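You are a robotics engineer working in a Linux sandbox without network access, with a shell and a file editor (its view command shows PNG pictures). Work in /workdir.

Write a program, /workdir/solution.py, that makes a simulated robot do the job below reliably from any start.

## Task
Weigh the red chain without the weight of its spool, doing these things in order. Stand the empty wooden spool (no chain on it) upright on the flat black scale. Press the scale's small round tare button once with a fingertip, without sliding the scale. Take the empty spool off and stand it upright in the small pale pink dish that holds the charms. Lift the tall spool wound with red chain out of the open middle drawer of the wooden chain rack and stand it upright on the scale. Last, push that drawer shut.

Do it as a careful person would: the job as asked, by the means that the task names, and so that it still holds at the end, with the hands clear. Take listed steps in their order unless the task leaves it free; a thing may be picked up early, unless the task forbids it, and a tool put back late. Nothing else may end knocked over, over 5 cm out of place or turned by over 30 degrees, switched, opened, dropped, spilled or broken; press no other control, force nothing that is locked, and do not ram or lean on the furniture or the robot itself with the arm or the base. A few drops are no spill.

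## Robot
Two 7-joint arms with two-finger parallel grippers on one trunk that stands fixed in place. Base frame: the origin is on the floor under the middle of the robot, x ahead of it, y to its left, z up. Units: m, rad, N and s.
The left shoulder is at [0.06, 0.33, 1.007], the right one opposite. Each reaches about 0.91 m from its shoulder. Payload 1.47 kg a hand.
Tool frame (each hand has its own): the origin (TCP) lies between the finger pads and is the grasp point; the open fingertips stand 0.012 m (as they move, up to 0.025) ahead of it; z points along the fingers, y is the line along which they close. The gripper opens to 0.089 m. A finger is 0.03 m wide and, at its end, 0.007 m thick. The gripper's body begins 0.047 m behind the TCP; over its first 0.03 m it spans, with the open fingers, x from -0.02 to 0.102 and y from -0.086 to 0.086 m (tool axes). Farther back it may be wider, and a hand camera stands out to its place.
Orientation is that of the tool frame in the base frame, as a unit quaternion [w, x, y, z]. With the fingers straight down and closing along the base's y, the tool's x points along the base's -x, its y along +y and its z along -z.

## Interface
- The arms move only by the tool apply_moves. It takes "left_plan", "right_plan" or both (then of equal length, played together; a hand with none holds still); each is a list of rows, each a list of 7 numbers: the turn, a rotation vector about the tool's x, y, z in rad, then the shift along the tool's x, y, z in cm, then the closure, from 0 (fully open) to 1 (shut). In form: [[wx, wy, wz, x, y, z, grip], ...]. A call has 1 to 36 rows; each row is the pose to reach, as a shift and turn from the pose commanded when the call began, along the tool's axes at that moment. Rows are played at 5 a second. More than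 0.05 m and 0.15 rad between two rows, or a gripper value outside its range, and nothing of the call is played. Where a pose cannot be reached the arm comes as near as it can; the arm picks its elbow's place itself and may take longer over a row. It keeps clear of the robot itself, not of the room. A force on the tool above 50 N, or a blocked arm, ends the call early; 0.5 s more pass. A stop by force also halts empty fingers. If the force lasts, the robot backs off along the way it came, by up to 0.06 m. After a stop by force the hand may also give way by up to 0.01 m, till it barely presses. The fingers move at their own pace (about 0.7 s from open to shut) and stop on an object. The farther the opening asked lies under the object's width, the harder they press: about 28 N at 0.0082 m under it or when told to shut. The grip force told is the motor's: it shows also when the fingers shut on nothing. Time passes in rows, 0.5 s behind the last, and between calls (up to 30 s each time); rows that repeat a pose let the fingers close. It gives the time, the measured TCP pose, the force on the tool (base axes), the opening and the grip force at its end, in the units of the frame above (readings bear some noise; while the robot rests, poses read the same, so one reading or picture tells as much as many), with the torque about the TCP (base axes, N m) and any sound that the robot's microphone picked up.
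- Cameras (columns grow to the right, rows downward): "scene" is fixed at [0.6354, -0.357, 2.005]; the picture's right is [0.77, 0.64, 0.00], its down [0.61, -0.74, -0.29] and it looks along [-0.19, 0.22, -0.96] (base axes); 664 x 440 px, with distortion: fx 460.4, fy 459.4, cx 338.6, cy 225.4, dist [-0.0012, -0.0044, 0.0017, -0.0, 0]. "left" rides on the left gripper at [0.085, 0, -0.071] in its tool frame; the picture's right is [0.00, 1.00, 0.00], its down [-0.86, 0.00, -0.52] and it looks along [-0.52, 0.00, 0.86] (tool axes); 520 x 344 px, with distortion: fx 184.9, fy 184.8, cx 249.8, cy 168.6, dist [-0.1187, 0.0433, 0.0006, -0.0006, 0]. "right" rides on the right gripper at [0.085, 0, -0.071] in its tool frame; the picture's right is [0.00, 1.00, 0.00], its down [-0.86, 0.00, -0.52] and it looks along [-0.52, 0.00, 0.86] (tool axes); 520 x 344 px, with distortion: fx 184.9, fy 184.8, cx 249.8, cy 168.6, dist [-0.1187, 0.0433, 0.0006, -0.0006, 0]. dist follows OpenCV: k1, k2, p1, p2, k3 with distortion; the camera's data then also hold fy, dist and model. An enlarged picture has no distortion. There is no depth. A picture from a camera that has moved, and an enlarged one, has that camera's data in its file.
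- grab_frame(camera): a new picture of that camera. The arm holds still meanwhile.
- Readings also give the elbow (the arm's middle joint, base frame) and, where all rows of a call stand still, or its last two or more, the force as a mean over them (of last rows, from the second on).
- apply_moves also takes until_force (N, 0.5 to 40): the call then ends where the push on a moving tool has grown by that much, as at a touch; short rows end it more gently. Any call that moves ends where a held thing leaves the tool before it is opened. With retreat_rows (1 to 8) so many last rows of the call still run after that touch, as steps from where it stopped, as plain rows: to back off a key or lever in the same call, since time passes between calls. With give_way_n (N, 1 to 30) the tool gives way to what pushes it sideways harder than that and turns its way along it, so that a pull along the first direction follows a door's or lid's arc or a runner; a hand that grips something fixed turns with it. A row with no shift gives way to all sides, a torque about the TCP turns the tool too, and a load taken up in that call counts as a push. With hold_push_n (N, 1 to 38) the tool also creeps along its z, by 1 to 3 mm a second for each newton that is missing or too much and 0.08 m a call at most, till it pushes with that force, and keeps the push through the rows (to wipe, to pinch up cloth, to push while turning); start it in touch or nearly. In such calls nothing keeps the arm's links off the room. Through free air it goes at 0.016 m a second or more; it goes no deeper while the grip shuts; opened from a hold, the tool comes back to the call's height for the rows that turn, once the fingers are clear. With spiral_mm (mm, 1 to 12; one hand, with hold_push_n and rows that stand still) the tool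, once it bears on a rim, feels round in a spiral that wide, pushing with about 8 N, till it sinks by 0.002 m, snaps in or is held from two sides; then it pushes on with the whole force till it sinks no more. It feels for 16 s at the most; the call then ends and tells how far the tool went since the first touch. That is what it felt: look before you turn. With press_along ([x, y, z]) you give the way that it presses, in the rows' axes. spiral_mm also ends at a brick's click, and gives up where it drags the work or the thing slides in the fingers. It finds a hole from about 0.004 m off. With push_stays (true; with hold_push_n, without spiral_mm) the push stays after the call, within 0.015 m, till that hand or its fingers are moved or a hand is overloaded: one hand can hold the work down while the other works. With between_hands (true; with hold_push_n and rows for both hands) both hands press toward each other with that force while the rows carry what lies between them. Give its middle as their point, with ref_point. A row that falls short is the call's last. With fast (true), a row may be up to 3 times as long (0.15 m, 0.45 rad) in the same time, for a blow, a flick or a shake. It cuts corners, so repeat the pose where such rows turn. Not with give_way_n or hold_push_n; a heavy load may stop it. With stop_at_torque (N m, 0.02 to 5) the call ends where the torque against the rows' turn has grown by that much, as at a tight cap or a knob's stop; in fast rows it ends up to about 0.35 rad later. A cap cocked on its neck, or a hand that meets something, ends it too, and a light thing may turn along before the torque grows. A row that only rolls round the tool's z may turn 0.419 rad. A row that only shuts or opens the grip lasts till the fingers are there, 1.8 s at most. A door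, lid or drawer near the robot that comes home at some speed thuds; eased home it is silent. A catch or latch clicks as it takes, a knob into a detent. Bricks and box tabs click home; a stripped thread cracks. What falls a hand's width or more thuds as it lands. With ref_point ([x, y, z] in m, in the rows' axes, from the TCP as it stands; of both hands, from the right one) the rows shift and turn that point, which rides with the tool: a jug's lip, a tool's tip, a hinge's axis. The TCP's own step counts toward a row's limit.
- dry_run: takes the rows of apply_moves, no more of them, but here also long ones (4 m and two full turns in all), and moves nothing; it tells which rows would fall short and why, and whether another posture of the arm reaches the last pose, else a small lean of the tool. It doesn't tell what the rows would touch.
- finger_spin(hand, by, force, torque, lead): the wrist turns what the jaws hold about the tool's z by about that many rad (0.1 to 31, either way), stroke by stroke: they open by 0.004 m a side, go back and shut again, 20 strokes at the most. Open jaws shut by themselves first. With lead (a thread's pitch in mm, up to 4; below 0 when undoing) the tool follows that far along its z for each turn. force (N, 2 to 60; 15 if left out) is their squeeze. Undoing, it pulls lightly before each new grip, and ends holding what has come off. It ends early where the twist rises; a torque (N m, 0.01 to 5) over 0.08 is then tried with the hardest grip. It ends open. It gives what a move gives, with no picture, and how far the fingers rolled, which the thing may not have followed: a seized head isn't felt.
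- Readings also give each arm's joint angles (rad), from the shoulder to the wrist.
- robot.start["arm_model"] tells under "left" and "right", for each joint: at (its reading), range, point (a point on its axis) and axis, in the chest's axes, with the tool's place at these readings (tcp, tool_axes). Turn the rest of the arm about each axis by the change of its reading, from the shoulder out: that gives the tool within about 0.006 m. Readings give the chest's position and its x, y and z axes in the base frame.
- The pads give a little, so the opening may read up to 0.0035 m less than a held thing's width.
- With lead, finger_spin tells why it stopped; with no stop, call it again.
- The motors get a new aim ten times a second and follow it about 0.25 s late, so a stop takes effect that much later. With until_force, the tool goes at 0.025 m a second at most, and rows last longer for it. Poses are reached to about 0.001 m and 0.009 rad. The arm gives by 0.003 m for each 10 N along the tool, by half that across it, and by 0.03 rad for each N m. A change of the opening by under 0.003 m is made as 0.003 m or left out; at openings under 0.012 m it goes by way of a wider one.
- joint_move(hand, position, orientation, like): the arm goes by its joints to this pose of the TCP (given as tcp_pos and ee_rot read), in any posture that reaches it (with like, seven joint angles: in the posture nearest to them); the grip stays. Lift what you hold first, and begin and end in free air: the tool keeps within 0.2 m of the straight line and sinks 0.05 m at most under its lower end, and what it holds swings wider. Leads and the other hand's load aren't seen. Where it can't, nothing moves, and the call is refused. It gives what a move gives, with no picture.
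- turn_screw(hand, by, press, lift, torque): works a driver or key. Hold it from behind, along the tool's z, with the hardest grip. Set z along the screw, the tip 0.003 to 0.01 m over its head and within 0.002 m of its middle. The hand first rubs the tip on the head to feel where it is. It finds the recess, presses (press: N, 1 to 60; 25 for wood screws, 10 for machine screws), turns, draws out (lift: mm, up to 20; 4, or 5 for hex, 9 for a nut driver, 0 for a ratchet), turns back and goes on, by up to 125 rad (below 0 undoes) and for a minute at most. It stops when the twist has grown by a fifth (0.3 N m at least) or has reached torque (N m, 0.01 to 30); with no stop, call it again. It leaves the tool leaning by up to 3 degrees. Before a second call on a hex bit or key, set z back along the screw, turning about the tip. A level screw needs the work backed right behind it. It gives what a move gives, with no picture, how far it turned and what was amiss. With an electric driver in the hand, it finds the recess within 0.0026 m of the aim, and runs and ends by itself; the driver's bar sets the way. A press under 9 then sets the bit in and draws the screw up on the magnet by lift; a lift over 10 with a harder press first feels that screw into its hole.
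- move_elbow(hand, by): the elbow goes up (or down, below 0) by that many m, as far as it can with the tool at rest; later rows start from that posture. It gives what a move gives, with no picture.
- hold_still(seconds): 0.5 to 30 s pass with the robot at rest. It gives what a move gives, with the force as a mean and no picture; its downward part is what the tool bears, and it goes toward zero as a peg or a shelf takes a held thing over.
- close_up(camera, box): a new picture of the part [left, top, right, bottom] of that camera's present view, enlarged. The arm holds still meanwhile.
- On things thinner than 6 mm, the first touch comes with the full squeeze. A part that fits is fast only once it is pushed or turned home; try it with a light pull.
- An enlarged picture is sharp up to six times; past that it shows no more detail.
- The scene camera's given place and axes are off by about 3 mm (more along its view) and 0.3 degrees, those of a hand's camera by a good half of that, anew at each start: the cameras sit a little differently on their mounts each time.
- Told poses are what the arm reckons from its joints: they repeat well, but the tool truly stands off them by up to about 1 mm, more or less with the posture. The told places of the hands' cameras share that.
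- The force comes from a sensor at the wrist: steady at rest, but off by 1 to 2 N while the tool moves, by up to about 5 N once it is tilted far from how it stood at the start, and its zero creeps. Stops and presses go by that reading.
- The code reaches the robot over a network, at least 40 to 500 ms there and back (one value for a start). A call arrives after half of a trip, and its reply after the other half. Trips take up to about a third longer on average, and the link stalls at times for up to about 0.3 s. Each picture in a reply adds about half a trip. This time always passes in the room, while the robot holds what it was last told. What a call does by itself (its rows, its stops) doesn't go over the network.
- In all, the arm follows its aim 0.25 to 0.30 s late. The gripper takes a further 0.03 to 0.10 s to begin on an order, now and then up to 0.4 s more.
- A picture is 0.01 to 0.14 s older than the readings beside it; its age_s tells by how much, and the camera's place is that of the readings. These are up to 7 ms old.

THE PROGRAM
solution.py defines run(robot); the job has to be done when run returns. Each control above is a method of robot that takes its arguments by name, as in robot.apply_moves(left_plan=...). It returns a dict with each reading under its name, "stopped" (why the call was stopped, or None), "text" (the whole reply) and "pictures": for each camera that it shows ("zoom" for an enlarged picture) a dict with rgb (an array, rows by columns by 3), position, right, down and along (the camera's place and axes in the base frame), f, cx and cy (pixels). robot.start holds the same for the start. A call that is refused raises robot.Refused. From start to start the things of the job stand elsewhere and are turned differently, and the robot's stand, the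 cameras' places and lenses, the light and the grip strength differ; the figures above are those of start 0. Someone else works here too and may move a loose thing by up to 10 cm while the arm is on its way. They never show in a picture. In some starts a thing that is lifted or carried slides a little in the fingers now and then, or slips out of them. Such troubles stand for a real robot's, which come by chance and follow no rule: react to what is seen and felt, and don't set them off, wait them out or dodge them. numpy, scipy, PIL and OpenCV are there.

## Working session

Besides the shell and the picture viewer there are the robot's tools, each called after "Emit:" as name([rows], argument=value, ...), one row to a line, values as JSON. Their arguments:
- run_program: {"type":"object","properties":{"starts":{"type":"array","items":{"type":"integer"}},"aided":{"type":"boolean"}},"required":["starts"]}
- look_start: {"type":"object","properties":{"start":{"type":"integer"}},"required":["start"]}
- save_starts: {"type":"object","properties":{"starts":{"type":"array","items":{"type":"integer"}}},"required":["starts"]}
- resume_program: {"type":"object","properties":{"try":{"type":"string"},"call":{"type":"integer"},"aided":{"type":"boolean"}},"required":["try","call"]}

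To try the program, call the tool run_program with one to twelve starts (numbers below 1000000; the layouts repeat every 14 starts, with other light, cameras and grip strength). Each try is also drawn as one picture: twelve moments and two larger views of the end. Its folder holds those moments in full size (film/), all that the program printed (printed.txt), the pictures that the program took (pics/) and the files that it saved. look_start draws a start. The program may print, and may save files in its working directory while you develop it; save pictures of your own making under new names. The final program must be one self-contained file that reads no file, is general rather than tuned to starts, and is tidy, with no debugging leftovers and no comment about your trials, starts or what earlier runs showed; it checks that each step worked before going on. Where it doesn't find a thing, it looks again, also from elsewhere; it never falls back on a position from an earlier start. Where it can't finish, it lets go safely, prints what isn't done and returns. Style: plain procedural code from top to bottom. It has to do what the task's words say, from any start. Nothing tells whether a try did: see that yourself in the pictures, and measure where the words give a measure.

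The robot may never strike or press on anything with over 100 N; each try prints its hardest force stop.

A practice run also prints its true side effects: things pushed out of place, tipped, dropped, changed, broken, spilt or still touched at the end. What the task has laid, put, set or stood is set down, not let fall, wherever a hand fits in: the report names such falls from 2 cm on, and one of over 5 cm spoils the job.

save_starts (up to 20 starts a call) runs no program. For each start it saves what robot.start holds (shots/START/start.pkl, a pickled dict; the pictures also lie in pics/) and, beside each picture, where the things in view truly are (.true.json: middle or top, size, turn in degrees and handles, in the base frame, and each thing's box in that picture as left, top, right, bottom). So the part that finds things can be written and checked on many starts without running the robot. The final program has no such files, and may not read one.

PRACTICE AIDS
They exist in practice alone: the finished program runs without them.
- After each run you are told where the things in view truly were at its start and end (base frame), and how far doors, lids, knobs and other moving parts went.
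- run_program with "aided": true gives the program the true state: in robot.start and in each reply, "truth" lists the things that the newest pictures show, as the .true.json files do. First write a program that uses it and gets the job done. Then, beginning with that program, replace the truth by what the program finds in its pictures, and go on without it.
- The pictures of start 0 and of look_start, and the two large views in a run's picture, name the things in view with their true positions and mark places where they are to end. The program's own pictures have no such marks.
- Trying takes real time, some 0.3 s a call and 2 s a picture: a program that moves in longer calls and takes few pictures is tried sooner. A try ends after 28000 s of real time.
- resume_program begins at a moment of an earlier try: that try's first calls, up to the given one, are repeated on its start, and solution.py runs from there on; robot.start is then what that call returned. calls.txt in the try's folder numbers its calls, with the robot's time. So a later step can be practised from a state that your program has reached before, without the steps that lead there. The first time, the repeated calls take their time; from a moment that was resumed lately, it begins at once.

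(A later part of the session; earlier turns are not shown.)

View /tmp/slip279.png

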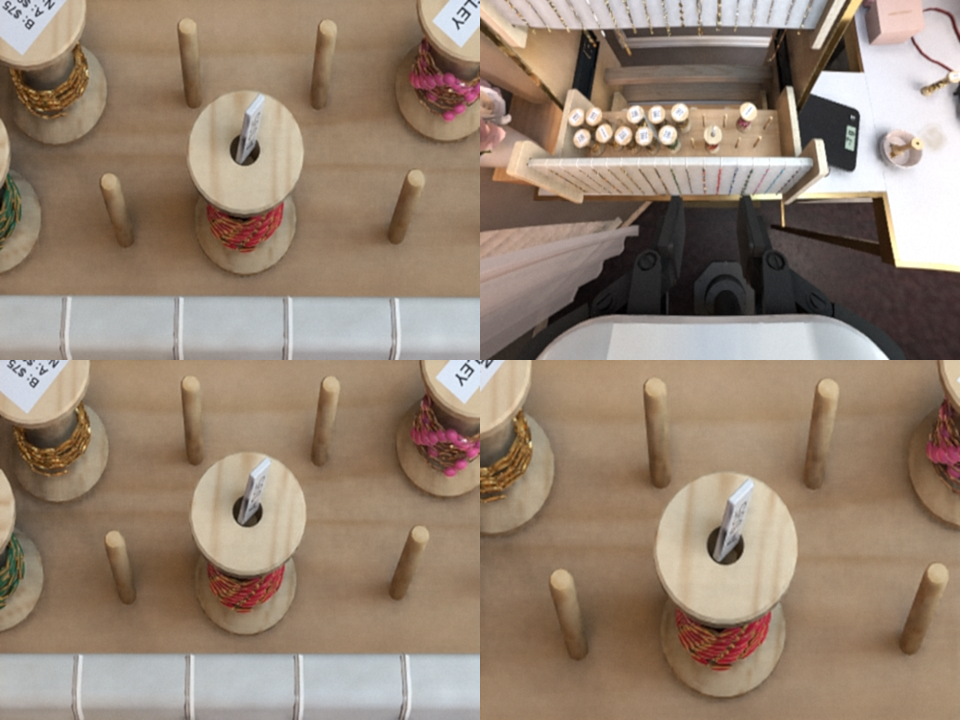

